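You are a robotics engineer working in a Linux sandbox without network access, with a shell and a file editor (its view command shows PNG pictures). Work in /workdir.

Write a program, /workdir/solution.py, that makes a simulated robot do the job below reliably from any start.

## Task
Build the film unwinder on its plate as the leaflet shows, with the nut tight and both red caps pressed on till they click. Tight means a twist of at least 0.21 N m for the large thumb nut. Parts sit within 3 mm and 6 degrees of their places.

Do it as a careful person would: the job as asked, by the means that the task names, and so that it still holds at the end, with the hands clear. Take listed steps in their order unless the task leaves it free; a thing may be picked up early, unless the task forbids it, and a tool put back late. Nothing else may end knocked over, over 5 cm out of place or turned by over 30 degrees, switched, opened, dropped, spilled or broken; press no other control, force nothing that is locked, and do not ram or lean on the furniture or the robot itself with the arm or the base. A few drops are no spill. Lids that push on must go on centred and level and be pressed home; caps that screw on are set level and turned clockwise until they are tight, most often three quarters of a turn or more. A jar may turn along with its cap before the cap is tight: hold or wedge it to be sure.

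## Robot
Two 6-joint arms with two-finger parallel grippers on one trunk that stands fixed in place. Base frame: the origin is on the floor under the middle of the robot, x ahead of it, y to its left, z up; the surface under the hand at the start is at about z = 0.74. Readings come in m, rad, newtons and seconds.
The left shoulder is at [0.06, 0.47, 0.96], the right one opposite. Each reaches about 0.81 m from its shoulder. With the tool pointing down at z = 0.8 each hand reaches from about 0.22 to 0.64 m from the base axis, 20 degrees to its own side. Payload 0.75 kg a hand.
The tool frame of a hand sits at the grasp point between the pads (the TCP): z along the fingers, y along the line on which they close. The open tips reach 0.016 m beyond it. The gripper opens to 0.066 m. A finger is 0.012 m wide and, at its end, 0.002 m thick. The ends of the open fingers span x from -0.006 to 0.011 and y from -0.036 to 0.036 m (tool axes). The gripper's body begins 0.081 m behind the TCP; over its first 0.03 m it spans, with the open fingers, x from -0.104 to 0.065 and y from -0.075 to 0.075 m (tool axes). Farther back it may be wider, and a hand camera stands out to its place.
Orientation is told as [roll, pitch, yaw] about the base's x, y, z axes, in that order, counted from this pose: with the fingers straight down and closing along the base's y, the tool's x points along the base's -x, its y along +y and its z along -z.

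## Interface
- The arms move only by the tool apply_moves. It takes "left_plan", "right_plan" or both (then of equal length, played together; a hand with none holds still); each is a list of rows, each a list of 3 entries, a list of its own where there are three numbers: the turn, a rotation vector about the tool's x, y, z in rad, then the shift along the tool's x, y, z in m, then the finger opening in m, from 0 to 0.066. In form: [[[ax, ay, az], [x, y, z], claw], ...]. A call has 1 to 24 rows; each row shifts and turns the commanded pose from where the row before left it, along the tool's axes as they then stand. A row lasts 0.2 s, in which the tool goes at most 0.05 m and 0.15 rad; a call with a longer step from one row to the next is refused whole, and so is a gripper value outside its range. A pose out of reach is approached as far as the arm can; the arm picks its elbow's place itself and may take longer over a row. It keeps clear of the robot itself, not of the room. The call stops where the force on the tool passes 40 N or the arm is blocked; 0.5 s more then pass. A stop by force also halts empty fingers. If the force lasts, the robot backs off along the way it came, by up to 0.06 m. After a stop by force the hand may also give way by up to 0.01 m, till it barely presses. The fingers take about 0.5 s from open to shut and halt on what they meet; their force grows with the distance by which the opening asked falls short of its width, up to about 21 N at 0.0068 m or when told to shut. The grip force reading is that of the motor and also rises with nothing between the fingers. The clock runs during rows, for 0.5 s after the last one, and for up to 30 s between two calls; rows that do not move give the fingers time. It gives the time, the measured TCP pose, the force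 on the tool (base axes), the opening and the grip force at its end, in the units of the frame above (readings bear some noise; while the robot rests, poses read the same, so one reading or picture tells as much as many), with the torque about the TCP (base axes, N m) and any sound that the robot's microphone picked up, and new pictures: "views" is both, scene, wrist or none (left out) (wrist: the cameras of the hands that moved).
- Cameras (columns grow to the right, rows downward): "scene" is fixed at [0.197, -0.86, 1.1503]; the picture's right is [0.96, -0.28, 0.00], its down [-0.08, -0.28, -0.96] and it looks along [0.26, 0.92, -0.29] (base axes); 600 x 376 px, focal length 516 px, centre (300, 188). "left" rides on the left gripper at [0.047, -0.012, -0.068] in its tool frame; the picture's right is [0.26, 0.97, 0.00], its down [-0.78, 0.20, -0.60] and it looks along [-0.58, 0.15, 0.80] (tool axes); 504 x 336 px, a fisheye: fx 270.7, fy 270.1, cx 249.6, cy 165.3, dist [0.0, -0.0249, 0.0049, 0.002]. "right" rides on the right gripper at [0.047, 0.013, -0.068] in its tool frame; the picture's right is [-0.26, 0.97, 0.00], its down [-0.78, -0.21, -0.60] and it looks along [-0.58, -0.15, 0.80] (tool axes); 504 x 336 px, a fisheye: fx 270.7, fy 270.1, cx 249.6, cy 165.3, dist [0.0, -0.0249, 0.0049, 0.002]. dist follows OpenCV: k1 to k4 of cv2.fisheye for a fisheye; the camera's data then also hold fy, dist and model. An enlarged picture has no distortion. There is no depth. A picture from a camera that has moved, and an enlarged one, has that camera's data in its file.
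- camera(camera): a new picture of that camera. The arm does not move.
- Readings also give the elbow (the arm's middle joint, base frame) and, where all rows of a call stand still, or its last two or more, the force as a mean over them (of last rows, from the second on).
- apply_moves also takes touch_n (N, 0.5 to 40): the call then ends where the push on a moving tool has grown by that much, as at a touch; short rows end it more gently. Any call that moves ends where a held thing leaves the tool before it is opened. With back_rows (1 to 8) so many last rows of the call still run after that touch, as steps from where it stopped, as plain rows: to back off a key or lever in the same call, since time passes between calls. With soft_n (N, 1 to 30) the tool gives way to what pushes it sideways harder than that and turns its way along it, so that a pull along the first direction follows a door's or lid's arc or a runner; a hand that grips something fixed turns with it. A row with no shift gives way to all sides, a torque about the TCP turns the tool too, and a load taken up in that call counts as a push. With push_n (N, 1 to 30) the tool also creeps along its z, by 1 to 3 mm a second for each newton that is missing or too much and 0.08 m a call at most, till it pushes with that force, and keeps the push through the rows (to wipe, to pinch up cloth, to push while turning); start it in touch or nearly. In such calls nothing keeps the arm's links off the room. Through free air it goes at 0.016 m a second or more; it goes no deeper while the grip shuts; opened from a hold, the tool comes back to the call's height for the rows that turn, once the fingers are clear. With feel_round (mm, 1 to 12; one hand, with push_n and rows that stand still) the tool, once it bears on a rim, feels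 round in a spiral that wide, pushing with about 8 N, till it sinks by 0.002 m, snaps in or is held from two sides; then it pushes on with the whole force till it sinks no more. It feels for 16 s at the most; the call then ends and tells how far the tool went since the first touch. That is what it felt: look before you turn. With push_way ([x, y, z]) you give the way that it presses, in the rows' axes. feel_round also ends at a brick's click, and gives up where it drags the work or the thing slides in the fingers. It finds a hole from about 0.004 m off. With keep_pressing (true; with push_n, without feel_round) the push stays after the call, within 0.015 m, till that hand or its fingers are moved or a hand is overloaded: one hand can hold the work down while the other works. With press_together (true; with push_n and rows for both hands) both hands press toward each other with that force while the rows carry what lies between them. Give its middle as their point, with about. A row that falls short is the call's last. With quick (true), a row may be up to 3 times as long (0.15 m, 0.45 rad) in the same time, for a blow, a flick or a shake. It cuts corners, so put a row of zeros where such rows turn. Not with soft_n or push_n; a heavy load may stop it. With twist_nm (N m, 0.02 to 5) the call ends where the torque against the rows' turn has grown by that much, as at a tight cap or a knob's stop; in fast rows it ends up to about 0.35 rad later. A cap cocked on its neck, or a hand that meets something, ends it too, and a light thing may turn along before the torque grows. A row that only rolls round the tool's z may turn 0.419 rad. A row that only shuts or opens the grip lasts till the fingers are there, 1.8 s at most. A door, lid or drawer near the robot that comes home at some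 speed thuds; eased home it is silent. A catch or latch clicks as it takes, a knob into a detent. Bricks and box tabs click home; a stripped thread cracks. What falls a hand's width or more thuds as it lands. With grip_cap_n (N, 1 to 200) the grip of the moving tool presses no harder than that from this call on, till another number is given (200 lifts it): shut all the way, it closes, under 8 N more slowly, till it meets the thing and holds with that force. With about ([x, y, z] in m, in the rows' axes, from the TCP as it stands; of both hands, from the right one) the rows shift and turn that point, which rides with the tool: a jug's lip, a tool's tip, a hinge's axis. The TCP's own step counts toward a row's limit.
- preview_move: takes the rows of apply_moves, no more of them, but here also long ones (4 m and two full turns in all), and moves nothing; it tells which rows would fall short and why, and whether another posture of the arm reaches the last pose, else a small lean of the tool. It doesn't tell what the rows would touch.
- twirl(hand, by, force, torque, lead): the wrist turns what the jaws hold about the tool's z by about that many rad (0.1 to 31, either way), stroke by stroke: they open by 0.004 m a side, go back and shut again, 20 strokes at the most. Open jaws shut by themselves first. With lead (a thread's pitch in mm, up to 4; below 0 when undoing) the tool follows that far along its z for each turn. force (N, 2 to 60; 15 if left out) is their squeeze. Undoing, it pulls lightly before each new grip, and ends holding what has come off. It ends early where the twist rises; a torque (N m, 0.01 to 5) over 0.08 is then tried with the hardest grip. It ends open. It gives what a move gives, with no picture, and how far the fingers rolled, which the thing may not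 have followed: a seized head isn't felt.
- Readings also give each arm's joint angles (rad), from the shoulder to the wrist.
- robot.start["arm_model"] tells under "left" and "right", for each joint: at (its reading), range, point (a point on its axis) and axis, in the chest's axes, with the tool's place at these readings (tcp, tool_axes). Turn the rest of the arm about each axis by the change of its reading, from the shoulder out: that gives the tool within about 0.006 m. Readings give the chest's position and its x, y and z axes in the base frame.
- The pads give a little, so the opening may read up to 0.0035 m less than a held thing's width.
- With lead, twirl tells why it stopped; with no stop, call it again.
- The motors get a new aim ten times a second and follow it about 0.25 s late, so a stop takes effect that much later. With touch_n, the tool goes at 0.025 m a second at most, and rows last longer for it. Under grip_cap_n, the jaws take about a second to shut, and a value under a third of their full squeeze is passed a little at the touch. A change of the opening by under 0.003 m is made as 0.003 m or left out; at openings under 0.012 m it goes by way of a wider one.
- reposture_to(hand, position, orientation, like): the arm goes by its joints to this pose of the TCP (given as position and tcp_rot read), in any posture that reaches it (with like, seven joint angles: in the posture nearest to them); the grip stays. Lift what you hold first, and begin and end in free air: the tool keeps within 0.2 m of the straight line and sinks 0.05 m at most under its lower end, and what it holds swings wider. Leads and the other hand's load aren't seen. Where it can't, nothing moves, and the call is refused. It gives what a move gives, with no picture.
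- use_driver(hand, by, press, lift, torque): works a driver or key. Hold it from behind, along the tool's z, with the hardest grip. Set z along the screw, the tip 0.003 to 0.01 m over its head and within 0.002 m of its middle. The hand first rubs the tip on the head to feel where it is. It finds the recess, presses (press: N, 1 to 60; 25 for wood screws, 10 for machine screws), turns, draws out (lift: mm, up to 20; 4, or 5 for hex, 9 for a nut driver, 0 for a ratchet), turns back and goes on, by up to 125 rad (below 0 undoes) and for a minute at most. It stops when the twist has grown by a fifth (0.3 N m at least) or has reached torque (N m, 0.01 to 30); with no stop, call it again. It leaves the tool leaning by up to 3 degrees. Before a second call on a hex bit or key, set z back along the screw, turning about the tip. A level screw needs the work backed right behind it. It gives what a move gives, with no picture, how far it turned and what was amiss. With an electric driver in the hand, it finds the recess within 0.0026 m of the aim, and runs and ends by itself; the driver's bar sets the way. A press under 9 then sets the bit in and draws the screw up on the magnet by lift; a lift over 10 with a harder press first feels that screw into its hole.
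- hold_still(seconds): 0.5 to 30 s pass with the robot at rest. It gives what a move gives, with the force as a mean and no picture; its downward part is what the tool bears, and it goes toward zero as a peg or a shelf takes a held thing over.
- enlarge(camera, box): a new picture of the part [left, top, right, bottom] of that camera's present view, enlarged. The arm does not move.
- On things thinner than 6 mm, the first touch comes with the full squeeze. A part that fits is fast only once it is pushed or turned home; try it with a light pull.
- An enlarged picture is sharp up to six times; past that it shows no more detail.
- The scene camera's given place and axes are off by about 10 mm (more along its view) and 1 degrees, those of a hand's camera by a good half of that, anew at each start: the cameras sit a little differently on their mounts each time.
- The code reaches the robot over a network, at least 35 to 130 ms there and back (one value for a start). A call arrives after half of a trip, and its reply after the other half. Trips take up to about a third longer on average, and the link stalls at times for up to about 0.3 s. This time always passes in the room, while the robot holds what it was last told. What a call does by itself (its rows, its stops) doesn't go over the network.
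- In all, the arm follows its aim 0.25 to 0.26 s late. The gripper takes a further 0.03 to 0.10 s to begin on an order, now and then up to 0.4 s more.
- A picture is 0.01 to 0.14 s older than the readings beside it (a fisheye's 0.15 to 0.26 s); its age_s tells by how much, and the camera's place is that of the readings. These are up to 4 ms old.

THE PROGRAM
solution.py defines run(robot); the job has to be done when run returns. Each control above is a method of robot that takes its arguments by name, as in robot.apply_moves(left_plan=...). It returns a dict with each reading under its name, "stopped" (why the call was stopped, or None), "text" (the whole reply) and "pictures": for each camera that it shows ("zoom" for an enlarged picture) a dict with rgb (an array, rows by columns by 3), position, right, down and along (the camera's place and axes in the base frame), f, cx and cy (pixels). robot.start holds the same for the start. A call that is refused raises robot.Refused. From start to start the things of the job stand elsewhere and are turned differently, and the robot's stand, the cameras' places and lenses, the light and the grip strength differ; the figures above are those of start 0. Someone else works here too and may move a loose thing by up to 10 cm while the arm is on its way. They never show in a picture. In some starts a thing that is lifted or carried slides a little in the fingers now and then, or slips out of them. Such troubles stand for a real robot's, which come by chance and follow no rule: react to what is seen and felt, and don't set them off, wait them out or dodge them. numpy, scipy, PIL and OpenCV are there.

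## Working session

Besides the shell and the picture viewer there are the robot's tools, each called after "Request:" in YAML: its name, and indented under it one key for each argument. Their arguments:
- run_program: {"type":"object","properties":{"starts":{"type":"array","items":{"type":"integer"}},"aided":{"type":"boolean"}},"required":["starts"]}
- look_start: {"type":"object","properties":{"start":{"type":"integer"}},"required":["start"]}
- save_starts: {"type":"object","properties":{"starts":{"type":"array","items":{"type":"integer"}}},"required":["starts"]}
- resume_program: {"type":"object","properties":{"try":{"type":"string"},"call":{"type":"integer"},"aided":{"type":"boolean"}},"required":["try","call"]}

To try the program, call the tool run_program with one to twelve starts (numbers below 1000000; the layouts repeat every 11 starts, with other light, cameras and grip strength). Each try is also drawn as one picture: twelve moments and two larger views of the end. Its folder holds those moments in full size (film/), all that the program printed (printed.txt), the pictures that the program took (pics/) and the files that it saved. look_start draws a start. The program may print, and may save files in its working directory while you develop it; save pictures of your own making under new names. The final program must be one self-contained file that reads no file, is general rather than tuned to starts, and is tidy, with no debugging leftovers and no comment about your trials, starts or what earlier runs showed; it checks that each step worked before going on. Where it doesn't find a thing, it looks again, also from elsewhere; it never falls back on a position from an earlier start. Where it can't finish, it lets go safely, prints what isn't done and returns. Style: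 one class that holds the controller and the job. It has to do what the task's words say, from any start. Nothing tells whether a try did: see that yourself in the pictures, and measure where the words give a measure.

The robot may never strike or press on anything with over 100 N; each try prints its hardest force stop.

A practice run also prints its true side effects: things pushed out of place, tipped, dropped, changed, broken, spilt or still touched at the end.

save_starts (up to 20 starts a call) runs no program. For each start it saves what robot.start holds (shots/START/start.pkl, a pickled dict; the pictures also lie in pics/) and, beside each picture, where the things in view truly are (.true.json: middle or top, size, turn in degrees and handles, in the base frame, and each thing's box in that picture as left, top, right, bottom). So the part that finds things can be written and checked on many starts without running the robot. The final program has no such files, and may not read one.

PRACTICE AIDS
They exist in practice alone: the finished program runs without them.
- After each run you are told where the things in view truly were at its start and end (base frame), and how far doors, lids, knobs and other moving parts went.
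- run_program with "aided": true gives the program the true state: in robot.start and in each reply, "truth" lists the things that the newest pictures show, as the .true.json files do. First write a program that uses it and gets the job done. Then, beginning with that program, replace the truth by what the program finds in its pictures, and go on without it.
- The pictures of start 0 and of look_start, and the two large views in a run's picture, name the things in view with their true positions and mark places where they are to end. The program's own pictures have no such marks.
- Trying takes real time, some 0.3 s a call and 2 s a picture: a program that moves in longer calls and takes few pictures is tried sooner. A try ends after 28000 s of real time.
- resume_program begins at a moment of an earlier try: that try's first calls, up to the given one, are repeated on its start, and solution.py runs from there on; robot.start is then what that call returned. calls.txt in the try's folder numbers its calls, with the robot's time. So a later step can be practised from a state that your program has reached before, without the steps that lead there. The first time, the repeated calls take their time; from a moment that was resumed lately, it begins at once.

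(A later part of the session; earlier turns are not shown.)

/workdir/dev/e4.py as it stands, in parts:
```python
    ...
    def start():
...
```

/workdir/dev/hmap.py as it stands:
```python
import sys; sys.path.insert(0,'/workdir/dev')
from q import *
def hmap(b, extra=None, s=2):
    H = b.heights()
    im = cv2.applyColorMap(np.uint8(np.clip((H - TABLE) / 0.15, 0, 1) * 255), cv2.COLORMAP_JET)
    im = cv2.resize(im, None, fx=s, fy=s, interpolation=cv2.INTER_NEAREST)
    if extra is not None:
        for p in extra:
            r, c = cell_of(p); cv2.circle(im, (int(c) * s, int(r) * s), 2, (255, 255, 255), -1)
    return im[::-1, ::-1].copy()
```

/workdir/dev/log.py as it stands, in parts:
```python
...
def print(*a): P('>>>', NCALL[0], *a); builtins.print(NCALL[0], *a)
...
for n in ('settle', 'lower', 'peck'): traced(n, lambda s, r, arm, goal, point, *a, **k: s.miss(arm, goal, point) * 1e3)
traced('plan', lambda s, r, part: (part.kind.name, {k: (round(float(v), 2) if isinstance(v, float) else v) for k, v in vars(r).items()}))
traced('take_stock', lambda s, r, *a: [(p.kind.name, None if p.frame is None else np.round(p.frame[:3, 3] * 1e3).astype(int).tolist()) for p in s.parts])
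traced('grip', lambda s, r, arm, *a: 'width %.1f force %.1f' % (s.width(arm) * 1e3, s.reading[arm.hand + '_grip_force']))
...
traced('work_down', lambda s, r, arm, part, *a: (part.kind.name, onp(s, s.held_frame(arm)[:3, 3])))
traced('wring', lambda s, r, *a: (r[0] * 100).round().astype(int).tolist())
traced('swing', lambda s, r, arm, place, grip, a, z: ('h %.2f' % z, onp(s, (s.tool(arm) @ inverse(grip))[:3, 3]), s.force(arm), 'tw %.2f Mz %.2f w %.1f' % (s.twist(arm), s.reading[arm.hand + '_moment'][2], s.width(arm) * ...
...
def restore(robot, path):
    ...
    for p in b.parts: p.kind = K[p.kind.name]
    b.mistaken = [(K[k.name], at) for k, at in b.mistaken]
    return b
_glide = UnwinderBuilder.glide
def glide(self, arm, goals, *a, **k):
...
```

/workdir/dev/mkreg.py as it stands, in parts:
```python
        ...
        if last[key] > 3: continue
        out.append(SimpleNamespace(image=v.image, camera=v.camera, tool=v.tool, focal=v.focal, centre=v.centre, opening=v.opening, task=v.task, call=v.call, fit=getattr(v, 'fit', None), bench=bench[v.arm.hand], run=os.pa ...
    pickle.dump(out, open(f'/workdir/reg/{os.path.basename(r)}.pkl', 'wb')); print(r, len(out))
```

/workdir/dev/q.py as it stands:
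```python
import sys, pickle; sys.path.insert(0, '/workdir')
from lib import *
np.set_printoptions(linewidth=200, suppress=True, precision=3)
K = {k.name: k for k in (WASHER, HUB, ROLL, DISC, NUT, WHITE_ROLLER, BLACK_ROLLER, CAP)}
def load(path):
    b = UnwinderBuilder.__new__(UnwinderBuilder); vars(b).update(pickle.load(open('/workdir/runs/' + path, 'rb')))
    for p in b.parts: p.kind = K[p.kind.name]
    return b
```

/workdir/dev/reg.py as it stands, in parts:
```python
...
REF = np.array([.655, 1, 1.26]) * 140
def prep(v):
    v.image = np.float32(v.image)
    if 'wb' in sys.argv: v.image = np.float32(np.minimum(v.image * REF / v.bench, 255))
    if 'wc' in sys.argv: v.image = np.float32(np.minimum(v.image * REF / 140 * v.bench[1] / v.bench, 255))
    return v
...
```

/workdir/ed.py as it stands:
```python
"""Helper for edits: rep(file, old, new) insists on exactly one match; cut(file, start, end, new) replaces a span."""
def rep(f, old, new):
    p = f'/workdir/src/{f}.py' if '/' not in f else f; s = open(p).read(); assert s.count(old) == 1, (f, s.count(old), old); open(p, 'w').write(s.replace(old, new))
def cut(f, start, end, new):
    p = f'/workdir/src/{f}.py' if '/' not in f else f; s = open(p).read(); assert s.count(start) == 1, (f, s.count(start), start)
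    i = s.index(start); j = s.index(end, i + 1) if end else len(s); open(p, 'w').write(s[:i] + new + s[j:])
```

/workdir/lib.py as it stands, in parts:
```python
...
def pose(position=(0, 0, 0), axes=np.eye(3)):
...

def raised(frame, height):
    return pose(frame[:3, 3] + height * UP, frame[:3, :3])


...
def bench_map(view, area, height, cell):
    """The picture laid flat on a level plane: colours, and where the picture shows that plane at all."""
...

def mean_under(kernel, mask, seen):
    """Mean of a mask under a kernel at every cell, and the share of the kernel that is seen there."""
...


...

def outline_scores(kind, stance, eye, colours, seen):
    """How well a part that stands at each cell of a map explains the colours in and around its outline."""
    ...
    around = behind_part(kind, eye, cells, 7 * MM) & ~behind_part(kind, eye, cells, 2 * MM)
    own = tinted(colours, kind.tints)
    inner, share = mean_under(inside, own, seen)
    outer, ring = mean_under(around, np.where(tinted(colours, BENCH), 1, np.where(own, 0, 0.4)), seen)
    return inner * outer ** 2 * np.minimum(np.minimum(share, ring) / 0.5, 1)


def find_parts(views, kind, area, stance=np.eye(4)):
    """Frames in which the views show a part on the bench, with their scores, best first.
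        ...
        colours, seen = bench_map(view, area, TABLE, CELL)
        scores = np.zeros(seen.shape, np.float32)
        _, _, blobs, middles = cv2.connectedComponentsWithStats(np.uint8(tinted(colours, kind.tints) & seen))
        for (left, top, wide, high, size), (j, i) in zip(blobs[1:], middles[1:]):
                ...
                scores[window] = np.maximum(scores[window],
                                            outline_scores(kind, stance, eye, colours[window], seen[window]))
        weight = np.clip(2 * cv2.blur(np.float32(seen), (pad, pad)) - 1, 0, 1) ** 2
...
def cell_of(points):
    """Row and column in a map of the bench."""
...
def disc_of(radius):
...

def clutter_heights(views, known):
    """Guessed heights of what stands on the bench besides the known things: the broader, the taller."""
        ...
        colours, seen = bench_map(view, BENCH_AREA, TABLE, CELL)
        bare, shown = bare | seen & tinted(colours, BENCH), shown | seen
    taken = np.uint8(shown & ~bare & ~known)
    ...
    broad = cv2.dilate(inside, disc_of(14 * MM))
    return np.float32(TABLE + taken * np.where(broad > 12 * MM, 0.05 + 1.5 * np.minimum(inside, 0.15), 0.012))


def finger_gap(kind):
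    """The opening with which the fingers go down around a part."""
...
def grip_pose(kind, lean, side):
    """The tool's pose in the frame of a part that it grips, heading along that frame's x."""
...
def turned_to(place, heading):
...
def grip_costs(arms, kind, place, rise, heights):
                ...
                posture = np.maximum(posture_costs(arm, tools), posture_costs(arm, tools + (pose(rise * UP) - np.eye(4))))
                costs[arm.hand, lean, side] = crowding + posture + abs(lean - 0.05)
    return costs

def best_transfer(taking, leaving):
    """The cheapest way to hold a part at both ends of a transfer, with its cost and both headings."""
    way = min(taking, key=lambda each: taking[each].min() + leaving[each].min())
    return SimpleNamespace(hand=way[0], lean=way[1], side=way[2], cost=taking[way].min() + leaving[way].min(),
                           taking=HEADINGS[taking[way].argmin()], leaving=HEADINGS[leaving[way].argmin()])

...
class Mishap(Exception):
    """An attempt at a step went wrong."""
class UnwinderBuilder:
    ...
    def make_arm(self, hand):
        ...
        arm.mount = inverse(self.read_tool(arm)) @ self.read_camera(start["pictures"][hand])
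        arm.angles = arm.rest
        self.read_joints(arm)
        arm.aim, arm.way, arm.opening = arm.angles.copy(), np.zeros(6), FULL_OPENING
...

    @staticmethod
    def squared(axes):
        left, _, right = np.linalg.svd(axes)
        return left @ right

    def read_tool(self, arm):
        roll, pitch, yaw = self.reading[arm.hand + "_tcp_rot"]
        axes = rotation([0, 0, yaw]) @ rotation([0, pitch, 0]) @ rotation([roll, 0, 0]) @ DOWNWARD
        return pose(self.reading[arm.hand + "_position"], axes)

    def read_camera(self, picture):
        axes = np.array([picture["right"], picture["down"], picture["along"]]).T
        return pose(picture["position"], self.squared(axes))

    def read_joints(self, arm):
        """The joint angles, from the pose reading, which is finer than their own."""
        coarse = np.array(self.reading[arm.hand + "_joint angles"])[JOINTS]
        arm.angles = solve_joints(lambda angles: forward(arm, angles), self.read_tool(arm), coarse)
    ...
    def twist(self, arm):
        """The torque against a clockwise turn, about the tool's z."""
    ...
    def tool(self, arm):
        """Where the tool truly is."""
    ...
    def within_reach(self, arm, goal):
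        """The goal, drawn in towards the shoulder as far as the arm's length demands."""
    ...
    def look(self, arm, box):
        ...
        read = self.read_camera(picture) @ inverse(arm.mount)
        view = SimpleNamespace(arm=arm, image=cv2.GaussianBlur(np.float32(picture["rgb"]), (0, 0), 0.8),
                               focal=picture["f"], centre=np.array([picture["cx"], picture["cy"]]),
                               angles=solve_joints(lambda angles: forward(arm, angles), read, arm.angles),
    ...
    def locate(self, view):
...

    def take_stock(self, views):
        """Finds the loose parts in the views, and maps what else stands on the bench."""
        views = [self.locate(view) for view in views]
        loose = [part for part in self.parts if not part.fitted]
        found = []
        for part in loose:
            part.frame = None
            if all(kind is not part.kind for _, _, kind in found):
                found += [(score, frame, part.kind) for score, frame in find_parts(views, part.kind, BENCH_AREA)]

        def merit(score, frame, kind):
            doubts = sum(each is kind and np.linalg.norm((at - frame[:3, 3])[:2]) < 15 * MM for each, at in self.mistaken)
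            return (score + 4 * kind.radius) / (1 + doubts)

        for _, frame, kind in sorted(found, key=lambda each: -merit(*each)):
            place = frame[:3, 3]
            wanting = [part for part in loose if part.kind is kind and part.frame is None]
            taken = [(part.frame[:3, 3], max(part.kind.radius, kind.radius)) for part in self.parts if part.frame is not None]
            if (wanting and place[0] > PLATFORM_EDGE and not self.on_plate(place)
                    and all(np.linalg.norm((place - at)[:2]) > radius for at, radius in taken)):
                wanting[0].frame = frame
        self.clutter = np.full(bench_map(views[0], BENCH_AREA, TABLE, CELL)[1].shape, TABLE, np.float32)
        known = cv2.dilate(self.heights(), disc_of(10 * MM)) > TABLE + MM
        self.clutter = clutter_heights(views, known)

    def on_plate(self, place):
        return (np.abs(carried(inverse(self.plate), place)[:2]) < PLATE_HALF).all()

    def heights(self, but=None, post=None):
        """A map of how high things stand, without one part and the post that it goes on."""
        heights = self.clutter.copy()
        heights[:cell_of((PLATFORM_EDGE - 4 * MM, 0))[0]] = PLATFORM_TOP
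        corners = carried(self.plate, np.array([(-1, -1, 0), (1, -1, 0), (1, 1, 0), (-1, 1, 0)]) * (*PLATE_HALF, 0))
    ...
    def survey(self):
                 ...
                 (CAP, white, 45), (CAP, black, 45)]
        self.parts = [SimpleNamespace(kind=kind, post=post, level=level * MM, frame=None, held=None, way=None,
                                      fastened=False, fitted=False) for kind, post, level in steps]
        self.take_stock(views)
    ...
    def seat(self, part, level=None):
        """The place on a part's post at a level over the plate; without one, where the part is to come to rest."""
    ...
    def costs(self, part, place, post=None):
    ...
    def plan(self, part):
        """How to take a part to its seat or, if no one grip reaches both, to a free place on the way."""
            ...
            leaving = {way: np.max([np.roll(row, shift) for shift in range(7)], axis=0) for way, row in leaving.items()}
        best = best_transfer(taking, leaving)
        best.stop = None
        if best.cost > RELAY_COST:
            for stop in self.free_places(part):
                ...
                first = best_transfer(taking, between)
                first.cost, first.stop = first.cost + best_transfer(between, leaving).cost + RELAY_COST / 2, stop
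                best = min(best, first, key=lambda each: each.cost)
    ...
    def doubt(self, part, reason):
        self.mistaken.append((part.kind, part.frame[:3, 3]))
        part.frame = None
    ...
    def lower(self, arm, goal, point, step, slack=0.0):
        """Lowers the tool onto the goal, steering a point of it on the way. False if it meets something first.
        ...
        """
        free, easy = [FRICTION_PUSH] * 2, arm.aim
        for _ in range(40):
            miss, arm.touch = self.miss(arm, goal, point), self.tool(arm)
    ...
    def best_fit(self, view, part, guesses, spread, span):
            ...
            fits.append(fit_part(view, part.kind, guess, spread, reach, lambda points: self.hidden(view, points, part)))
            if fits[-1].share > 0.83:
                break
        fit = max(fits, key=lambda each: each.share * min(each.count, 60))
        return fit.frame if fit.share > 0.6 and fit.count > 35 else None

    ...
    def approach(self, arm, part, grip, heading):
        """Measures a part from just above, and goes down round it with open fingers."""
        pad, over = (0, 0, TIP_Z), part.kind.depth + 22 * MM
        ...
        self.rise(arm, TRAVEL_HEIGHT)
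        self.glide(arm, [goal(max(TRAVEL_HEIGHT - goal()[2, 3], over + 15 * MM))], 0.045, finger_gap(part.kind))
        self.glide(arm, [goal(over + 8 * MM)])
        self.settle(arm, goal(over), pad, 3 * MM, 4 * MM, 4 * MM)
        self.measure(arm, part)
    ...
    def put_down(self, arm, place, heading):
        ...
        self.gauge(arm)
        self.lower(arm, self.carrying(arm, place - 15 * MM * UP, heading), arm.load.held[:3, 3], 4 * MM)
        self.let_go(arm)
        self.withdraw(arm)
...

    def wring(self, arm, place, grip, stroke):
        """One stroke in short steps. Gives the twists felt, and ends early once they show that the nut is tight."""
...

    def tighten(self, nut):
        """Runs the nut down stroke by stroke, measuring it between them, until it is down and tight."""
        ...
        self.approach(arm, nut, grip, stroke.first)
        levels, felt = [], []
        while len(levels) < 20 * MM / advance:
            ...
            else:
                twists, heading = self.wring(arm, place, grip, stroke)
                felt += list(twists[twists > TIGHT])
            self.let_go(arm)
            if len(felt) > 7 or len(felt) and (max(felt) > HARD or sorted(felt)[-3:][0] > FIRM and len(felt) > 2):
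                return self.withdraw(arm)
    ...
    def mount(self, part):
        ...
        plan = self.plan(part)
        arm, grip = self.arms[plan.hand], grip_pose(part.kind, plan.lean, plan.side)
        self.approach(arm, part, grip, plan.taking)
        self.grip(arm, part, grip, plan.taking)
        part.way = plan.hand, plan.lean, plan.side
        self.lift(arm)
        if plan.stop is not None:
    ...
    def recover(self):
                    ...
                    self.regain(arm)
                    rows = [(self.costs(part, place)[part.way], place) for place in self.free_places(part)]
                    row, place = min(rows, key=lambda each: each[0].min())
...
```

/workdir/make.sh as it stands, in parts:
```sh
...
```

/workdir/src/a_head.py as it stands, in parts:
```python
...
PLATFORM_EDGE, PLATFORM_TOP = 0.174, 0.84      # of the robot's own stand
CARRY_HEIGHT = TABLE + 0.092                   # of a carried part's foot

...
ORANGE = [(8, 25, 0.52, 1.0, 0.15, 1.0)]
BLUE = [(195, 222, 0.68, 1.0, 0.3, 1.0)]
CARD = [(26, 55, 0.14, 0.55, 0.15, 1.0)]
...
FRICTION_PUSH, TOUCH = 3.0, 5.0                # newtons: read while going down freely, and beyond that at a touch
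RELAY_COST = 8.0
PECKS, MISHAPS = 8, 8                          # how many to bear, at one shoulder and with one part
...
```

View /workdir/v/a.png

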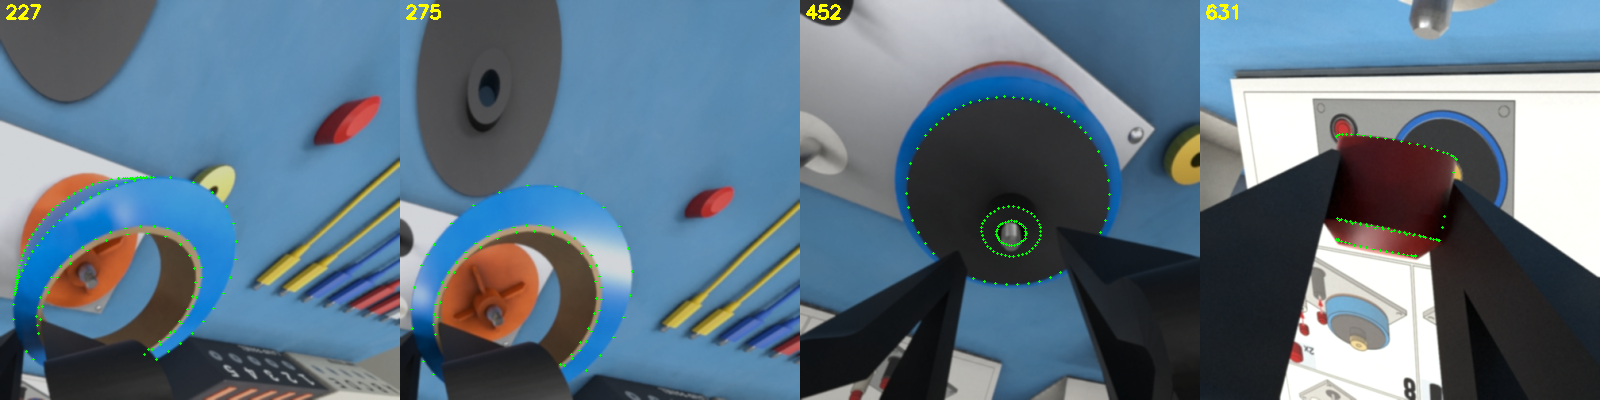

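```bash
cd /workdir && cat > dev/stock.py <<'E'
import sys, glob; sys.path.insert(0,'/workdir/dev')
from q import *
from multiprocessing import Pool
import re
def survey_views(run):
    first = sorted(int(f.split('at')[-1][:-4]) for f in glob.glob(f'/workdir/runs/{run}/at*.pkl'))[0]
    b = load(f'{run}/at{first}.pkl'); V = [v for v in pickle.load(open(f'/workdir/runs/{run}/views.pkl', 'rb')) if v.call <= first]
    bench = {h: np.mean([np.median(v.image[::4, ::4][tinted(v.image[::4, ::4], BENCH)], axis=0) for v in [v for v in V if v.arm.hand == h][:2]], axis=0) for h in HANDS}
    for v in V:
        B = bench[v.arm.hand]; v.image = np.float32(np.minimum(v.image * BENCH_COLOUR * B[1] / B, 255)); v.arm = b.arms[v.arm.hand]; v.covers = []; b.locate(v)
    return b, V
def one(run):
    cv2.setNumThreads(1); b, V = survey_views(run); s = run[-2:] + ' '
    for views in (V, V[:4]):
        for k in K.values():
            F = find_parts(views, k, BENCH_AREA); F = [f for f in F if f[1][0, 3] > PLATFORM_EDGE and not b.on_plate(f[1][:3, 3])]
            s += k.name.split()[0][:3] + ' ' + ','.join('%d' % (f[0] * 100) for f in F[:3]) + ' | '
        s += '\n   '
    return s.rstrip()
if __name__ == '__main__':
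    for s in Pool(2).map(one, [r.split('/')[-1] for r in sorted(glob.glob('/workdir/runs/' + sys.argv[1]))]): print(s)
E
python3 dev/stock.py '024*'; python3 - <<'E'
import sys; sys.path.insert(0,'/workdir/dev')
from stock import *
b,V=survey_views('024_start29')
for s,f in find_parts(V,BLACK_ROLLER,BENCH_AREA): print('%.2f'%s,f[:2,3])
ms=[]
for v in V[:2]+V[4:5]+V[9:14]:
    c,seen=bench_map(v,(.3,.8,-.1,.46),TABLE,CELL); m=tinted(c,BLACK)&seen; c=c*seen[...,None]; c[m]=c[m]*.5+(120,0,120); ms.append(np.uint8(c)[::-1,::-1,::-1])
cv2.imwrite('v/a.png',np.vstack([np.hstack(ms[:4]),np.hstack(ms[4:])]))
E
```

```text
28 bra 84,27 | rol 75 | fil 51 | cla 95,35,30 | thu 88,57,57 | whi 91,42,36 | bla 83,54,40 | red 97,95,55 | 
   bra 74,40 | rol 75 | fil 45 | cla 95,35,30 | thu 79,52,52 | whi 99,52,42 | bla 74,65,48 | red 96,90,55 |
29 bra 93,26 | rol 94 | fil 73 | cla 99,61,34 | thu 93,52,41 | whi 90,41,36 | bla 90,61,52 | red 99,99,36 | 
   bra 87,26 | rol 94 | fil 73 | cla 99,46,33 | thu 87,52,41 | whi 93,45,41 | bla 84,54,51 | red 100,98,36 |
30 bra 95 | rol 98 | fil 68 | cla 99,34 | thu 92,52,46 | whi 85,47,37 | bla 87,39,38 | red 98,98,55 | 
   bra 95,39,36 | rol 98 | fil 69 | cla 99,39,39 | thu 91,52,46 | whi 86,47,44 | bla 86,70,42 | red 97,97,64 |
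31 bra 98 | rol 90 | fil 39 | cla 99,37,35 | thu 95,52,43 | whi 92,65,55 | bla 92,61,42 | red 99,97,55 | 
   bra 96,46,37 | rol 90 | fil 39 | cla 99,60,38 | thu 93,51,43 | whi 97,65,55 | bla 85,83,61 | red 99,97,57 |
32 bra 91 | rol 80 | fil 61 | cla 98 | thu 97,53,49 | whi 100,100,45 | bla 85,29,29 | red 99,99,57 | 
   bra 79,48,40 | rol 80 | fil 61 | cla 99,29 | thu 95,49,48 | whi 100,100,45 | bla 76,62,36 | red 98,98,57 |
33 bra 91,27 | rol 95 | fil 61 | cla 99,34,25 | thu 97,48,47 | whi 70,32,32 | bla 89,59,39 | red 97,97,55 | 
   bra 84,41,36 | rol 95 | fil 61 | cla 100,38,34 | thu 97,51,48 | whi 68,32,32 | bla 82,69,43 | red 96,96,60 |
34 bra 92 | rol 92 | fil 72 | cla 99,46,36 | thu 97,54,48 | whi 93,69,44 | bla 88,85,45 | red 99,97,35 | 
   bra 89 | rol 92 | fil 72 | cla 99,35,31 | thu 96,54,48 | whi 99,69,44 | bla 81,66,51 | red 100,96,35 |
35 bra 98 | rol 91 | fil 72 | cla 98,47 | thu 94,49,46 | whi 86,40,29 | bla 93,41,40 | red 98,91,56 | 
   bra 98,44,41 | rol 91 | fil 72 | cla 97,52,27 | thu 90,52,46 | whi 97,46,40 | bla 93,66,40 | red 97,97,76 |
36 bra 96 | rol 96 | fil 62 | cla 99,43 | thu 93,46,46 | whi 79,57,33 | bla 91,45,45 | red 98,97,51 | 
   bra 42,42,42 | rol 96 | fil 62 | cla 99,67,30 | thu 91,47,46 | whi 61,57,52 | bla 85,77,70 | red 98,96,51 |
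37 bra 76,27 | rol 92 | fil 67 | cla 99,25,25 | thu 92,52,52 | whi 77,35,35 | bla 71,51,49 | red 94,93,59 | 
   bra 76,40,33 | rol 92 | fil 67 | cla 99,26 | thu 90,49,49 | whi 87,46,35 | bla 78,66,49 | red 96,95,69 |
38 bra 96 | rol 97 | fil 67 | cla 94,36,30 | thu 95,52,45 | whi 89,31,27 | bla 94,52,46 | red 99,97,56 | 
   bra 92,40,35 | rol 97 | fil 68 | cla 99,38,36 | thu 87,51,45 | whi 100,31,27 | bla 89,69,52 | red 100,99,69 |
0.90 [0.472 0.168]
0.61 [0.696 0.298]
0.53 [0.626 0.294]
0.51 [0.65  0.292]
0.45 [ 0.228 -0.42 ]
0.41 [0.624 0.398]
0.40 [ 0.62  -0.302]
0.39 [ 0.566 -0.434]
0.38 [0.646 0.368]
0.35 [ 0.576 -0.408]
0.32 [0.408 0.02 ]
0.31 [0.336 0.014]
0.30 [ 0.23  -0.306]
0.28 [ 0.566 -0.122]
0.27 [ 0.228 -0.386]
0.27 [ 0.228 -0.384]
```

View /workdir/v/a.png

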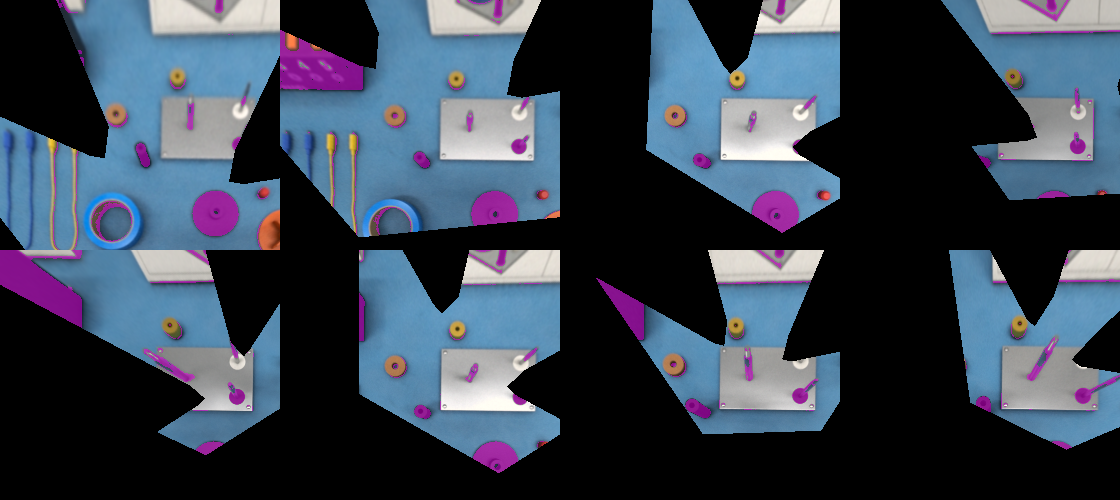

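```bash
cd /workdir && python3 - <<'E'
from ed import *
rep('a_head', 'BLUE = [(195, 222, 0.68, 1.0, 0.3, 1.0)]', 'BLUE = [(195, 222, 0.68, 1.0, 0.3, 1.0), (180, 230, 0.03, 1.0, 0.96, 1.0)]')
rep('d_maps', 'def mean_under(', '''def bare_bench(view, colours):
    """Which colours are the bench's own, rather than its dim reflection in something dark."""
    return tinted(colours, BENCH) & (colours[..., 1] > 0.47 * view.exposure)


def mean_under(''')
rep('d_maps', 'def outline_scores(kind, stance, eye, colours, seen):', 'def outline_scores(kind, stance, eye, own, bare, seen):')
rep('d_maps', '    own = tinted(colours, kind.tints)\n', '')
rep('d_maps', 'np.where(tinted(colours, BENCH), 1, np.where(own, 0, 0.4))', 'np.where(bare, 1, np.where(own, 0, 0.4))')
rep('d_maps', '''        scores = np.zeros(seen.shape, np.float32)
        _, _, blobs, middles = cv2.connectedComponentsWithStats(np.uint8(tinted(colours, kind.tints) & seen))''', '''        scores, own, bare = np.zeros(seen.shape, np.float32), tinted(colours, kind.tints), bare_bench(view, colours)
        _, _, blobs, middles = cv2.connectedComponentsWithStats(np.uint8(own & seen))''')
rep('d_maps', 'outline_scores(kind, stance, eye, colours[window], seen[window]))', 'outline_scores(kind, stance, eye, own[window], bare[window], seen[window]))')
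rep('e_plan', 'seen & tinted(colours, BENCH)', 'seen & bare_bench(view, colours)')
rep('e_plan', '0.05 + 1.5 * np.minimum(inside, 0.15)', 'np.clip(0.05 + 1.5 * inside, 0.09, 0.27)')
rep('f_ctrl', '''        arm.angles = arm.rest
''', '''        picture = np.float32(start["pictures"][hand]["rgb"])
        arm.bench = np.median(picture[tinted(picture, BENCH)], axis=0)
        arm.angles = arm.rest
''')
rep('f_ctrl', '''        view = SimpleNamespace(arm=arm, image=cv2.GaussianBlur(np.float32(picture["rgb"]), (0, 0), 0.8),
''', '''        image = np.float32(np.minimum(picture["rgb"] * BENCH_COLOUR * arm.bench[1] / arm.bench, 255))
        view = SimpleNamespace(arm=arm, image=cv2.GaussianBlur(image, (0, 0), 0.8), exposure=arm.bench[1],
''')
rep('/workdir/dev/stock.py', "B = bench[v.arm.hand]; v.image", "B = bench[v.arm.hand]; v.exposure = B[1]; v.image")
E
./make.sh log; python3 dev/stock.py '024*' ; python3 - <<'E'
import sys,glob; sys.path.insert(0,'/workdir/dev')
from q import *
import pickle
for f in sorted(glob.glob('/workdir/shots/*/start.pkl'))[:40:3]:
    s=pickle.load(open(f,'rb')); o=''
    for h in HANDS:
        p=np.float32(s['pictures'][h]['rgb']); m=tinted(p,BENCH); B=np.median(p[m],axis=0); o+=f' {m.mean():.2f} {B[0]/B[1]:.3f} {B[2]/B[1]:.3f} {B[1]:.0f} |'
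    print(f.split('/')[-2],o)
E
ls runs/024_start29/pics | head -5
```

```text
28 bra 82,27 | rol 75 | fil 51 | cla 95,35,30 | thu 88,57,57 | whi 90,42,36 | bla 83,54,40 | red 97,95,55 | 
   bra 74,40 | rol 75 | fil 45 | cla 95,35,30 | thu 79,52,52 | whi 99,52,42 | bla 74,64,48 | red 96,90,55 |
29 bra 93,26 | rol 94 | fil 73 | cla 99,33,28 | thu 93,52,41 | whi 90,41,36 | bla 90,45,38 | red 99,99,36 | 
   bra 87,26 | rol 94 | fil 73 | cla 99,43,25 | thu 87,52,41 | whi 93,45,41 | bla 84,52,46 | red 100,98,36 |
30 bra 95 | rol 98 | fil 68 | cla 99,34 | thu 92,52,46 | whi 85,47,37 | bla 87,38,38 | red 98,98,55 | 
   bra 95,39,36 | rol 98 | fil 69 | cla 99,39,39 | thu 91,52,46 | whi 86,47,44 | bla 86,67,42 | red 97,97,64 |
31 bra 98 | rol 90 | fil 76 | cla 99,31 | thu 95,51,43 | whi 91,65,55 | bla 91,42,38 | red 99,97,55 | 
   bra 96,46,37 | rol 90 | fil 76,33,29 | cla 99,58,34 | thu 93,51,43 | whi 97,65,55 | bla 84,83,54 | red 99,97,57 |
32 bra 91 | rol 80 | fil 82,64 | cla 98 | thu 94,53,49 | whi 100,100,45 | bla 85,29,29 | red 99,99,57 | 
   bra 79,48,40 | rol 80 | fil 82,64,28 | cla 99,28 | thu 94,49,48 | whi 100,100,45 | bla 76,61,32 | red 98,98,57 |
33 bra 91,27 | rol 95 | fil 61 | cla 99,34 | thu 97,48,47 | whi 70,32,32 | bla 88,58,39 | red 97,97,55 | 
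   bra 84,41,36 | rol 95 | fil 61 | cla 100,38,34 | thu 97,51,48 | whi 68,32,32 | bla 82,68,43 | red 96,96,60 |
34 bra 92 | rol 92 | fil 72,41,38 | cla 99,44,35 | thu 97,54,47 | whi 93,69,44 | bla 85,80,37 | red 99,97,35 | 
   bra 89 | rol 92 | fil 72,41,38 | cla 99,35,31 | thu 96,54,47 | whi 99,69,44 | bla 81,50,41 | red 100,96,35 |
35 bra 98 | rol 91 | fil 72 | cla 98,45 | thu 94,49,46 | whi 86,40,29 | bla 93,40,34 | red 98,91,56 | 
   bra 98,44,40 | rol 91 | fil 72 | cla 97,51,26 | thu 90,52,46 | whi 97,46,40 | bla 93,63,40 | red 97,97,76 |
36 bra 96 | rol 96 | fil 62 | cla 99,42 | thu 93,46,46 | whi 79,57,33 | bla 90,44,43 | red 98,94,51 | 
   bra 42,42,42 | rol 96 | fil 62 | cla 99,66,29 | thu 91,47,46 | whi 61,57,52 | bla 85,71,70 | red 98,96,51 |
37 bra 76,27 | rol 92 | fil 67 | cla 99 | thu 92,52,52 | whi 77,35,35 | bla 71,51,49 | red 94,93,59 | 
   bra 76,39,33 | rol 92 | fil 67 | cla 99,26 | thu 90,49,49 | whi 87,46,35 | bla 77,66,49 | red 96,95,69 |
38 bra 96 | rol 97 | fil 68 | cla 94,36,27 | thu 95,52,45 | whi 89,31,27 | bla 94,52,46 | red 99,97,56 | 
   bra 92,40,35 | rol 97 | fil 68 | cla 99,38,36 | thu 87,51,45 | whi 100,31,27 | bla 89,67,52 | red 100,99,69 |
0  0.42 0.660 1.224 147 | 0.36 0.667 1.213 141 |
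2  0.38 0.665 1.220 164 | 0.35 0.669 1.203 133 |
5  0.45 0.623 1.288 146 | 0.40 0.630 1.291 165 |
8  0.38 0.638 1.307 127 | 0.28 0.636 1.279 140 |
000_left.json
000_left.png
000_right.json
000_right.png
000_scene.json
```

```bash
cd /workdir && cat > dev/stock2.py <<'E'
import sys; sys.path.insert(0,'/workdir/dev')
from stock import *
def two(run):
    cv2.setNumThreads(1); b, V = survey_views(run); s = run[-2:] + ' '
    for name, views in (('all', V), ('ov', V[:4])):
        for k in K.values():
            F = find_parts(views, k, BENCH_AREA); F = [f for f in F if f[1][0, 3] > PLATFORM_EDGE and not b.on_plate(f[1][:3, 3])]
            n = 2 if k is CAP else 1
            for f in F[n:]:
                if f[0] > F[n-1][0] - .2: s += f'{name} {k.name} {f[0]:.2f}/{F[n-1][0]:.2f} ({f[1][0,3]:.3f},{f[1][1,3]:.3f}) d{np.linalg.norm(f[1][:2,3]-F[0][1][:2,3]):.2f}; '
    return s
if __name__ == '__main__':
    for s in Pool(2).map(two, [r.split('/')[-1] for r in sorted(glob.glob('/workdir/runs/' + sys.argv[1]))]): print(s)
E
python3 dev/stock2.py '024*'
```

```text
28 ov black roller 0.64/0.75 (0.614,-0.498) d0.51; 
29 
30 ov black roller 0.68/0.87 (0.572,-0.462) d0.21; 
31 ov black roller 0.84/0.84 (0.622,-0.402) d0.51; 
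32 all film roll 0.64/0.83 (0.322,-0.356) d0.41; all white roller 1.00/1.00 (0.278,-0.212) d0.00; ov film roll 0.64/0.83 (0.322,-0.356) d0.41; ov white roller 1.00/1.00 (0.278,-0.212) d0.00; ov black roller 0.61/0.76 (0.628,-0.470) d0.25; 
33 ov black roller 0.69/0.83 (0.566,-0.460) d0.24; 
34 all black roller 0.80/0.85 (0.574,-0.436) d0.36; 
35 
36 ov brake washer 0.43/0.43 (0.452,-0.438) d0.00; ov brake washer 0.43/0.43 (0.454,-0.438) d0.00; ov brake washer 0.35/0.43 (0.448,-0.498) d0.06; ov brake washer 0.30/0.43 (0.594,-0.060) d0.40; ov brake washer 0.28/0.43 (0.500,-0.406) d0.06; ov white roller 0.58/0.61 (0.182,-0.440) d0.44; ov white roller 0.53/0.61 (0.682,-0.434) d0.16; ov white roller 0.50/0.61 (0.714,-0.432) d0.18; ov black roller 0.72/0.86 (0.526,-0.502) d0.29; ov black roller 0.70/0.86 (0.564,-0.412) d0.22; 
37 ov black roller 0.66/0.78 (0.290,-0.118) d0.30; 
38 
```

```bash
cd /workdir && for r in runs/02[34]_*; do echo -n "${r: -2} grip $(grep -A3000 'stroke {' $r/log.txt | grep -m1 ' grip ' | awk '{print $NF}') "; grep -m1 'stroke {' $r/log.txt | sed "s/np.float64//g; s/'//g" | cut -c8-80 | tr -d '\n'; grep ' wring ' $r/log.txt | tail -3 | sed 's/.*wring *//; s/, / /g' | tr -d '\n'; echo; done
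```

```text
22 grip 23.5 {hand: right, lean: (0.08), first: (2.4), last: (-1.05), merit: (2.07)}[1 2 3 1 6 4 0 1 1 3 0 2 1 3 4 4 5 6 5 5 3 7 5][0 5 2 0 0 2 2 2 3 2 -1 5 3 4 4 4 5 7 17 25 28 32 41]
23 grip 23.9 {hand: left, lean: (0.38), first: (0.45), last: (-1.8), merit: (0.82)}[-1 1 -1 -4 -4 -2 -3 8 -4 -4 -6 -4 0 0 2][-4 1 0 -2 -6 -2 -6 20 30 30 33]
24 grip 20.9 {hand: right, lean: (0.15), first: (2.25), last: (-0.75), merit: (1.81)}[8 3 4 3 2 5 1 6 -2 5 0 1 1 3 8 0 4 12 7 2][3 5 3 3 1 5 3 5 5 1 1 3 0 -1 3 1 3 1 3 3][2 2 4 -2 -1 4 4 -2 28 33 38]
25 grip  
26 grip 26.6 {hand: right, lean: (0.08), first: (2.4), last: (-1.2), merit: (2.78)}[1 3 0 1 1 -2 3 2 25 33 41]
27 grip 24.5 {hand: right, lean: (0.15), first: (2.25), last: (-0.75), merit: (1.81)}[4 3 1 1 1 0 1 2 3 0 3 2 3 3 6 5 6 -2 10 7][5 4 3 3 -2 0 -1 -2 19 28 26 18 20 35 33]
28 grip 28.6 {hand: right, lean: (0.23), first: (2.1), last: (-0.75), merit: (1.6)}[4 3 1 4 4 10 4 0 3 4 0 -5 1 3 2 3 3 2 5][4 6 -1 2 3 1 1 -2 4 7 6 1 3 4 7 4 4 2 4][-1 35 32 22 20 6 33]
29 grip 30.2 {hand: left, lean: (0.38), first: (0.3), last: (-1.8), merit: (0.73)}[0 2 6 2 -5 -5 -6 -2 -4 -6 -5 -9 2 -8][-2 -9 -7 -3 -3 10 -8 2 -6 22 25 36 36 27][19 16 39 46]
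30 grip  
31 grip  
32 grip 32.3 {hand: right, lean: (0.45), first: (1.8), last: (-0.45), merit: (0.69)}[-4 1 0 0 -4 -3 -5 2 4 1 -1 11 4 2 1][2 1 -3 5 4 17 19 30 26 32 42]
33 grip 26.7 {hand: right, lean: (0.15), first: (2.4), last: (-0.9), merit: (2.07)}[10 5 4 3 -3 5 8 8 0 -4 0 5 3 5 -1 4 5 -1 10 8 10 6][5 1 9 1 4 3 -1 -2 -2 24 33 36 44]
34 grip  
35 grip 26.5 {hand: right, lean: (0.15), first: (2.4), last: (-0.9), merit: (1.99)}[6 3 6 3 -1 0 -1 4 4 3 1 3 -4 1 5 4 3 12 0 4 1 -3][9 10 0 2 5 1 3 3 -2 1 2 7 -3 4 0 2 3 0 -2 3 3 1][5 6 7 4 2 4 6 8 7 30 35 42]
36 grip 33.1 {hand: right, lean: (0.38), first: (1.95), last: (-0.3), merit: (0.85)}[-1 -5 -4 -2 1 -11 -5 -3 -5 -6 -11 3 2 6 -3][-4 1 -9 -3 1 -1 -3 -2 -4 -11 0 2 -3 4 2][-5 -6 -5 3 -10 10 23 32 27 34]
37 grip 27.2 {hand: right, lean: (0.08), first: (2.4), last: (-1.2), merit: (2.78)}[5 1 4 1 1 2 -2 1 5 3 2 0 4 -2 6 1 3 2 4 -1 8 6 5 8][32 11 27 42]
38 grip 29.4 {hand: right, lean: (0.15), first: (2.4), last: (-0.75), merit: (1.91)}[7 5 7 2 7 -1 -1 -1 5 5 4 4 8 0 2 -3 1 2 5 6 2][5 -1 4 3 1 4 3 -2 5 1 -3 5 6 0 0 4 5 1 28 36 43]
```

```bash
cd /workdir && grep -h '!!' runs/02[34]*/log.txt | sed 's/^ *!! [0-9]* //' | cut -c1-90 | sed 's/[0-9]\+/N/g' | sort | uniq -c | sort -rn | head; python3 - <<'E'
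from ed import *
# --- clutter and stock
cut('e_plan', 'def clutter_heights(', 'def finger_gap', '''def covered_cells(views):
    """Where on a map of the bench the views show something other than the bare bench."""
    bare = shown = False
    for view in views:
        colours, seen = bench_map(view, BENCH_AREA, TABLE, CELL)
        bare, shown = bare | seen & bare_bench(view, colours), shown | seen
    return shown & ~bare


def clutter_heights(covered):
    """Guessed heights of unknown things on the bench: the broader, the taller."""
    taken = np.uint8(covered)
    taken[:cell_of((PLATFORM_EDGE + 0.07, 0))[0]] = 0
    inside = cv2.distanceTransform(taken, cv2.DIST_L2, 3) * CELL
    broad = cv2.dilate(inside, disc_of(14 * MM)) > 12 * MM
    return np.float32(TABLE + taken * np.where(broad, np.clip(0.05 + 1.5 * inside, 0.09, 0.27), 0.012))


''')
cut('g_job', '    def take_stock(', '    def on_plate', '''    def take_stock(self, views):
        """Finds the loose parts in the views, and maps what else stands on the bench.

        A place counts less where it adjoins something large, or where a closer look has already failed.
        A part that the views don't show keeps the place at which it was last seen.
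        """
        views = [self.locate(view) for view in views]
        covered = covered_cells(views)
        _, labels, blobs, _ = cv2.connectedComponentsWithStats(np.uint8(covered))
        areas = np.where(covered, blobs[labels, cv2.CC_STAT_AREA], 0) * CELL ** 2
        wanting, found = [part for part in self.parts if not part.fitted], []
        for kind in {part.kind.name: part.kind for part in wanting}.values():
            found += [(score, frame, kind) for score, frame in find_parts(views, kind, BENCH_AREA)]
            found += [(0.55, part.frame, kind) for part in wanting if part.kind is kind and part.frame is not None]

        def merit(score, frame, kind):
            doubts = sum(name == kind.name and apart(frame, at) < 15 * MM for name, at in self.mistaken)
            joined = areas[cell_of(frame[:3, 3])] > 12 * kind.radius * (kind.radius + kind.height)
            return (score - 0.25 * joined + 4 * kind.radius) / (1 + doubts)

        for part in wanting:
            part.frame = None
        for _, frame, kind in sorted(found, key=lambda each: -merit(*each)):
            part = next((part for part in wanting if part.kind is kind and part.frame is None), None)
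            clear = all(apart(frame, other.frame) > max(other.kind.radius, kind.radius)
                        for other in self.parts if other.frame is not None)
            if part is not None and clear and frame[0, 3] > PLATFORM_EDGE and not self.on_plate(frame[:3, 3]):
                part.frame = frame
        self.clutter = np.full(covered.shape, TABLE, np.float32)
        self.clutter = clutter_heights(covered & (cv2.dilate(self.heights(), disc_of(10 * MM)) < TABLE + MM))

''')
rep('b_geom', 'def raised(', '''def apart(frame, other):
    """The level distance between two frames."""
    return np.linalg.norm(frame[:2, 3] - other[:2, 3])


def raised(''')
rep('h_hand', 'self.mistaken.append((part.kind, part.frame[:3, 3]))', 'self.mistaken.append((part.kind.name, part.frame))')
rep('g_job', '''frame=None, held=None, way=None,
                                      fastened=False, fitted=False)''', '''frame=None, held=None, tries=[],
                                      twists=[], fastened=False, fitted=False)''')
# --- vary the grip after a failure
rep('h_hand', '''        best = best_transfer(taking, leaving)
        best.stop = None
''', '''        for tried in part.tries:
            discourage(taking, tried.way, tried.taking)
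            discourage(leaving, tried.way, tried.leaving)
        best = best_transfer(taking, leaving)
        best.stop = None
''')
rep('e_plan', 'def best_transfer(', '''def discourage(costs, way, heading):
    """Raises the cost of the grips that are much like one that was tried before."""
    for (hand, lean, _), row in costs.items():
        if hand == way[0]:
            row += 1.5 * np.exp(-((HEADINGS - heading) / 0.6) ** 2 - ((lean - way[1]) / 0.4) ** 2)


def best_transfer(''')
rep('e_plan', '''    return SimpleNamespace(hand=way[0], lean=way[1], side=way[2], cost=taking[way].min() + leaving[way].min(),
''', '''    return SimpleNamespace(way=way, cost=taking[way].min() + leaving[way].min(),
''')
rep('e_plan', 'posture + abs(lean - 0.05)', 'posture + abs(lean - 0.05) + 3 * max(lean - 0.55, 0)')
rep('i_fast', '''        arm, grip = self.arms[plan.hand], grip_pose(part.kind, plan.lean, plan.side)
        self.approach(arm, part, grip, plan.taking)
        self.grip(arm, part, grip, plan.taking)
        part.way = plan.hand, plan.lean, plan.side
''', '''        hand, lean, side = plan.way
        arm, grip = self.arms[hand], grip_pose(part.kind, lean, side)
        part.tries.append(plan)
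        self.approach(arm, part, grip, plan.taking)
        self.grip(arm, part, grip, plan.taking)
''')
rep('i_fast', '[part.way]', '[part.tries[-1].way]')
# --- look from a safe height first
rep('h_hand', '''        """Measures a part from just above, and goes down round it with open fingers."""''', '''        """Measures a part from a safe height and from just above, and goes down round it with open fingers."""''')
rep('h_hand', '''        self.glide(arm, [goal(max(TRAVEL_HEIGHT - goal()[2, 3], over + 15 * MM))], 0.045, finger_gap(part.kind))
        self.glide(arm, [goal(over + 8 * MM)])
''', '''        height = max(TRAVEL_HEIGHT - goal()[2, 3], over + 15 * MM)
        self.glide(arm, [goal() @ pose((0, 0, height / goal()[2, 2]))], 0.045, FULL_OPENING)
        self.measure(arm, part)
        self.glide(arm, [goal(height), goal(over + 8 * MM)], opening=finger_gap(part.kind))
''')
# --- reach
rep('h_hand', '''        free, easy = [FRICTION_PUSH] * 2, arm.aim
''', '''        if apart(self.within_reach(arm, goal), goal) > MM:
            raise Mishap(f"the {arm.hand} arm does not reach that far")
        free, easy = [FRICTION_PUSH] * 2, arm.aim
''')
rep('h_hand', '''        self.lower(arm, self.carrying(arm, place - 15 * MM * UP, heading), arm.load.held[:3, 3], 4 * MM)
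''', '''        goal = self.within_reach(arm, self.carrying(arm, place - 15 * MM * UP, heading))
        self.lower(arm, goal, arm.load.held[:3, 3], 4 * MM)
''')
rep('h_hand', 'fit.share > 0.6 and fit.count > 35', 'fit.share > 0.55 and fit.count > 35')
rep('h_hand', 'if fits[-1].share > 0.83:', 'if fits[-1].share > 0.85:')
# --- tightening
cut('i_fast', '    def wring(', '    def tighten', '''    @staticmethod
    def is_tight(nut):
        """Whether the twists felt show it, despite their noise: the lower they are, the more of them it takes."""
        return any(np.sum(np.array(nut.twists) > twist) >= count for twist, count in ((HARD, 1), (FIRM, 3), (TIGHT, 8)))

    def wring(self, arm, nut, place, grip, stroke):
        """One stroke in short steps, till the nut is tight or the fingers skid round it. Gives the last heading."""
        headings = np.linspace(stroke.first, stroke.last, int((stroke.first - stroke.last) / 0.15) + 2)
        for first, last in zip(headings, headings[1:]):
            self.swing(arm, place, grip, first, last)
            nut.twists.append(self.twist(arm))
            skidded = apart(self.tool(arm), turned_to(place, last) @ grip) > 4.5 * MM
            if self.is_tight(nut) or skidded and max(nut.twists[-3:]) > TIGHT / 1.5:
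                break
        return last

''')
rep('i_fast', 'levels, felt = [], []', 'levels = []')
rep('i_fast', '''                twists, heading = self.wring(arm, place, grip, stroke)
                felt += list(twists[twists > TIGHT])
''', '''                heading = self.wring(arm, nut, place, grip, stroke)
''')
rep('i_fast', 'if len(felt) > 7 or len(felt) and (max(felt) > HARD or sorted(felt)[-3:][0] > FIRM and len(felt) > 2):', 'if self.is_tight(nut):')
L='/workdir/dev/log.py'
rep(L, "lambda s, r, *a: (r[0] * 100).round().astype(int).tolist())", "lambda s, r, arm, nut, *a: (np.array(nut.twists[-14:]) * 100).round().astype(int).tolist())")
rep(L, "    b.mistaken = [(K[k.name], at) for k, at in b.mistaken]\n", "")
rep(L, "{k: (round(float(v), 2) if isinstance(v, float) else v) for k, v in vars(r).items()}))\ntraced('take_stock'", "r.way[0], np.round([*r.way[1:], r.cost, r.taking, r.leaving], 2).tolist(), r.stop))\ntraced('take_stock'")
rep('/workdir/dev/mkreg.py', "bench=bench[v.arm.hand]", "bench=bench[v.arm.hand], balanced=hasattr(v, 'exposure')")
rep('/workdir/dev/reg.py', "    if 'wb' in sys.argv: v.image = np.float32(np.minimum(v.image * REF / v.bench, 255))\n    if 'wc' in sys.argv:", "    if not getattr(v, 'balanced', False):")
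E
./make.sh log; python3 - <<'E'
import sys; sys.path.insert(0,'/workdir/dev')
from stock import *
from hmap import hmap
import time
ims=[]
for r in range(28,39):
    b,V=survey_views(f'024_start{r}'); old=[p.frame for p in b.parts]; b.mistaken=[]; o=''
    for views in (V[:4],V):
        for p in b.parts: p.frame=None; p.tries=[]
        b.take_stock(views); o+=str([(p.kind.name,np.round(p.frame[:2,3],2).tolist()) for p,f in zip(b.parts,old) if min(apart(p.frame,g) for q,g in zip(b.parts,old) if q.kind is p.kind)>.01])
    t=time.time(); pl=[]
    for p in b.parts:
        x=b.plan(p); pl.append('%s%.2f/%.1f%s'%(x.way[0][0],x.way[1],x.cost,'*' if x.stop is not None else '')); p.frame=pose(b.seat(p)); p.fitted=True
    print(r,o,' '.join(pl))
    if r in (29,31,33): ims.append(hmap(b,None,1))
cv2.imwrite('v/a.png',np.hstack(ims))
E
```

```text
     22 apply_moves {'heard': 'snap'} None
      2 apply_moves {'stopped in row N (right hand)': 'the held thing left the tool; the commanded
      1 apply_moves {'stopped in row N (right hand)': 'the force on the tool passed its limit at N
      1 apply_moves {'stopped in row N (left hand)': 'the force on the tool passed its limit at N
28 [][] r0.15/1.0 r0.08/0.7 r0.08/0.2 r0.15/0.3 r0.38/1.4 r0.08/0.1 r0.60/2.2 r0.08/0.2 r0.30/1.4
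29 [('black roller', [0.47, 0.17])][('black roller', [0.47, 0.17])] l0.30/1.1 l0.38/0.7 l0.08/0.8 l0.30/0.6 l0.75/5.1 r0.53/1.6 l0.45/1.4 r0.53/1.9 r0.38/1.1
30 [][] r0.08/0.8 r0.08/0.4 r0.08/0.1 r0.08/0.2 r0.38/1.2 r0.60/2.1 r0.08/0.1 r0.45/1.6 l0.90/7.0
31 [][] r0.45/1.5 r0.45/1.5 r0.45/0.8 r0.45/1.3 l0.60/2.8 r0.30/0.8 r0.68/2.9 r0.68/3.8 r0.08/0.2
32 [][] r0.53/2.6 r0.30/1.1 r0.23/0.5 r0.23/0.7 r0.38/1.6 r0.08/0.8 r0.08/0.1 r0.45/1.1 r0.08/0.2
33 [][] r0.45/1.8 r0.08/0.5 r0.23/0.5 r0.08/0.5 r0.08/0.5 r0.30/0.5 r0.08/0.1 r0.60/4.0 r0.08/0.2
34 [('black roller', [0.51, -0.08])][('black roller', [0.51, -0.08])] l0.23/1.1 l0.30/0.5 l0.15/0.5 l0.23/0.6 l0.30/0.9 r0.53/1.4 r0.38/0.7 r0.53/1.7 l0.75/6.9
35 [][] r0.08/0.7 r0.08/0.5 r0.23/0.4 l0.60/2.1 r0.08/0.5 r0.08/0.1 r0.08/0.1 r0.30/1.2 r0.30/1.1
36 [('brake washer', [0.59, -0.06])][] r0.53/2.3 r0.23/1.0 r0.23/0.4 r0.23/0.5 r0.30/0.9 r0.08/0.1 r0.08/0.1 l0.08/4.6* l0.68/3.1
37 [][] r-0.30/2.2 r0.00/0.1 r0.08/0.1 r0.08/0.1 r0.23/0.7 r0.23/0.4 r0.38/1.1 r0.08/0.5 r0.08/0.6
38 [][] l0.53/2.2 r0.08/0.7 r0.23/0.4 r0.08/0.3 r0.45/2.5 r0.08/0.1 r0.08/0.1 r0.08/0.4 r0.08/0.3
```

View /workdir/v/a.png

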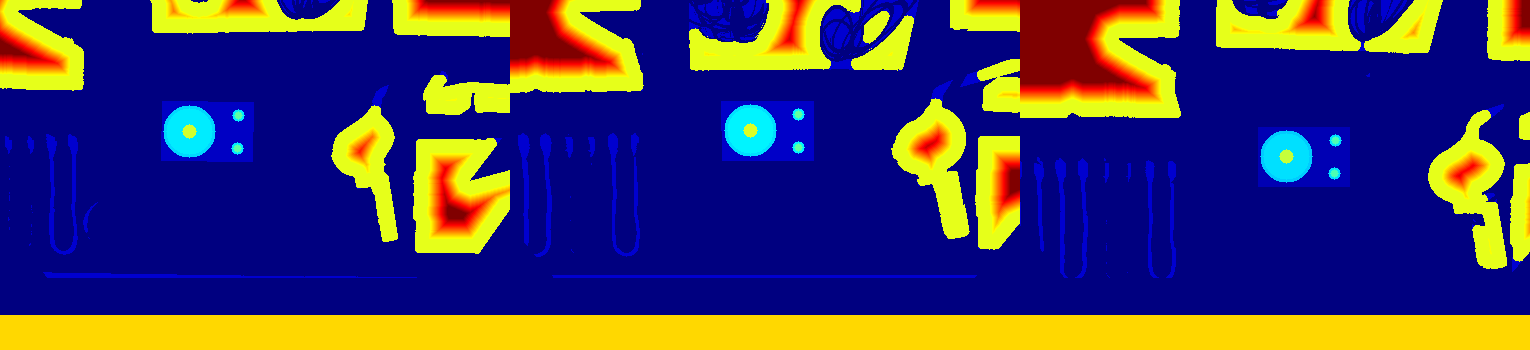

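```bash
cd /workdir && python3 - <<'E'
from ed import *
rep('e_plan', '''    taken[:cell_of((PLATFORM_EDGE + 0.07, 0))[0]] = 0
''', '''    front, back = cell_of([(PLATFORM_EDGE + 0.07, 0), (BACK_ROW, 0)])[0]
    taken[:front], taken[back:] = 0, np.maximum.accumulate(taken[back:])
''')
rep('a_head', 'CARRY_HEIGHT = ', 'BACK_ROW = 0.66                                # from this x on, what stands on the bench hides what is behind it\nCARRY_HEIGHT = ')
rep('a_head', 'RELAY_COST = 8.0', 'RELAY_COST = 4.0')
rep('h_hand', 'RELAY_COST / 2, stop', 'RELAY_COST, stop')
rep('h_hand', 'if best.cost > RELAY_COST:', 'if best.cost > RELAY_COST + 1:')
E
./make.sh log; rm -rf runs/0[01]*
```

```text
(no output)
```

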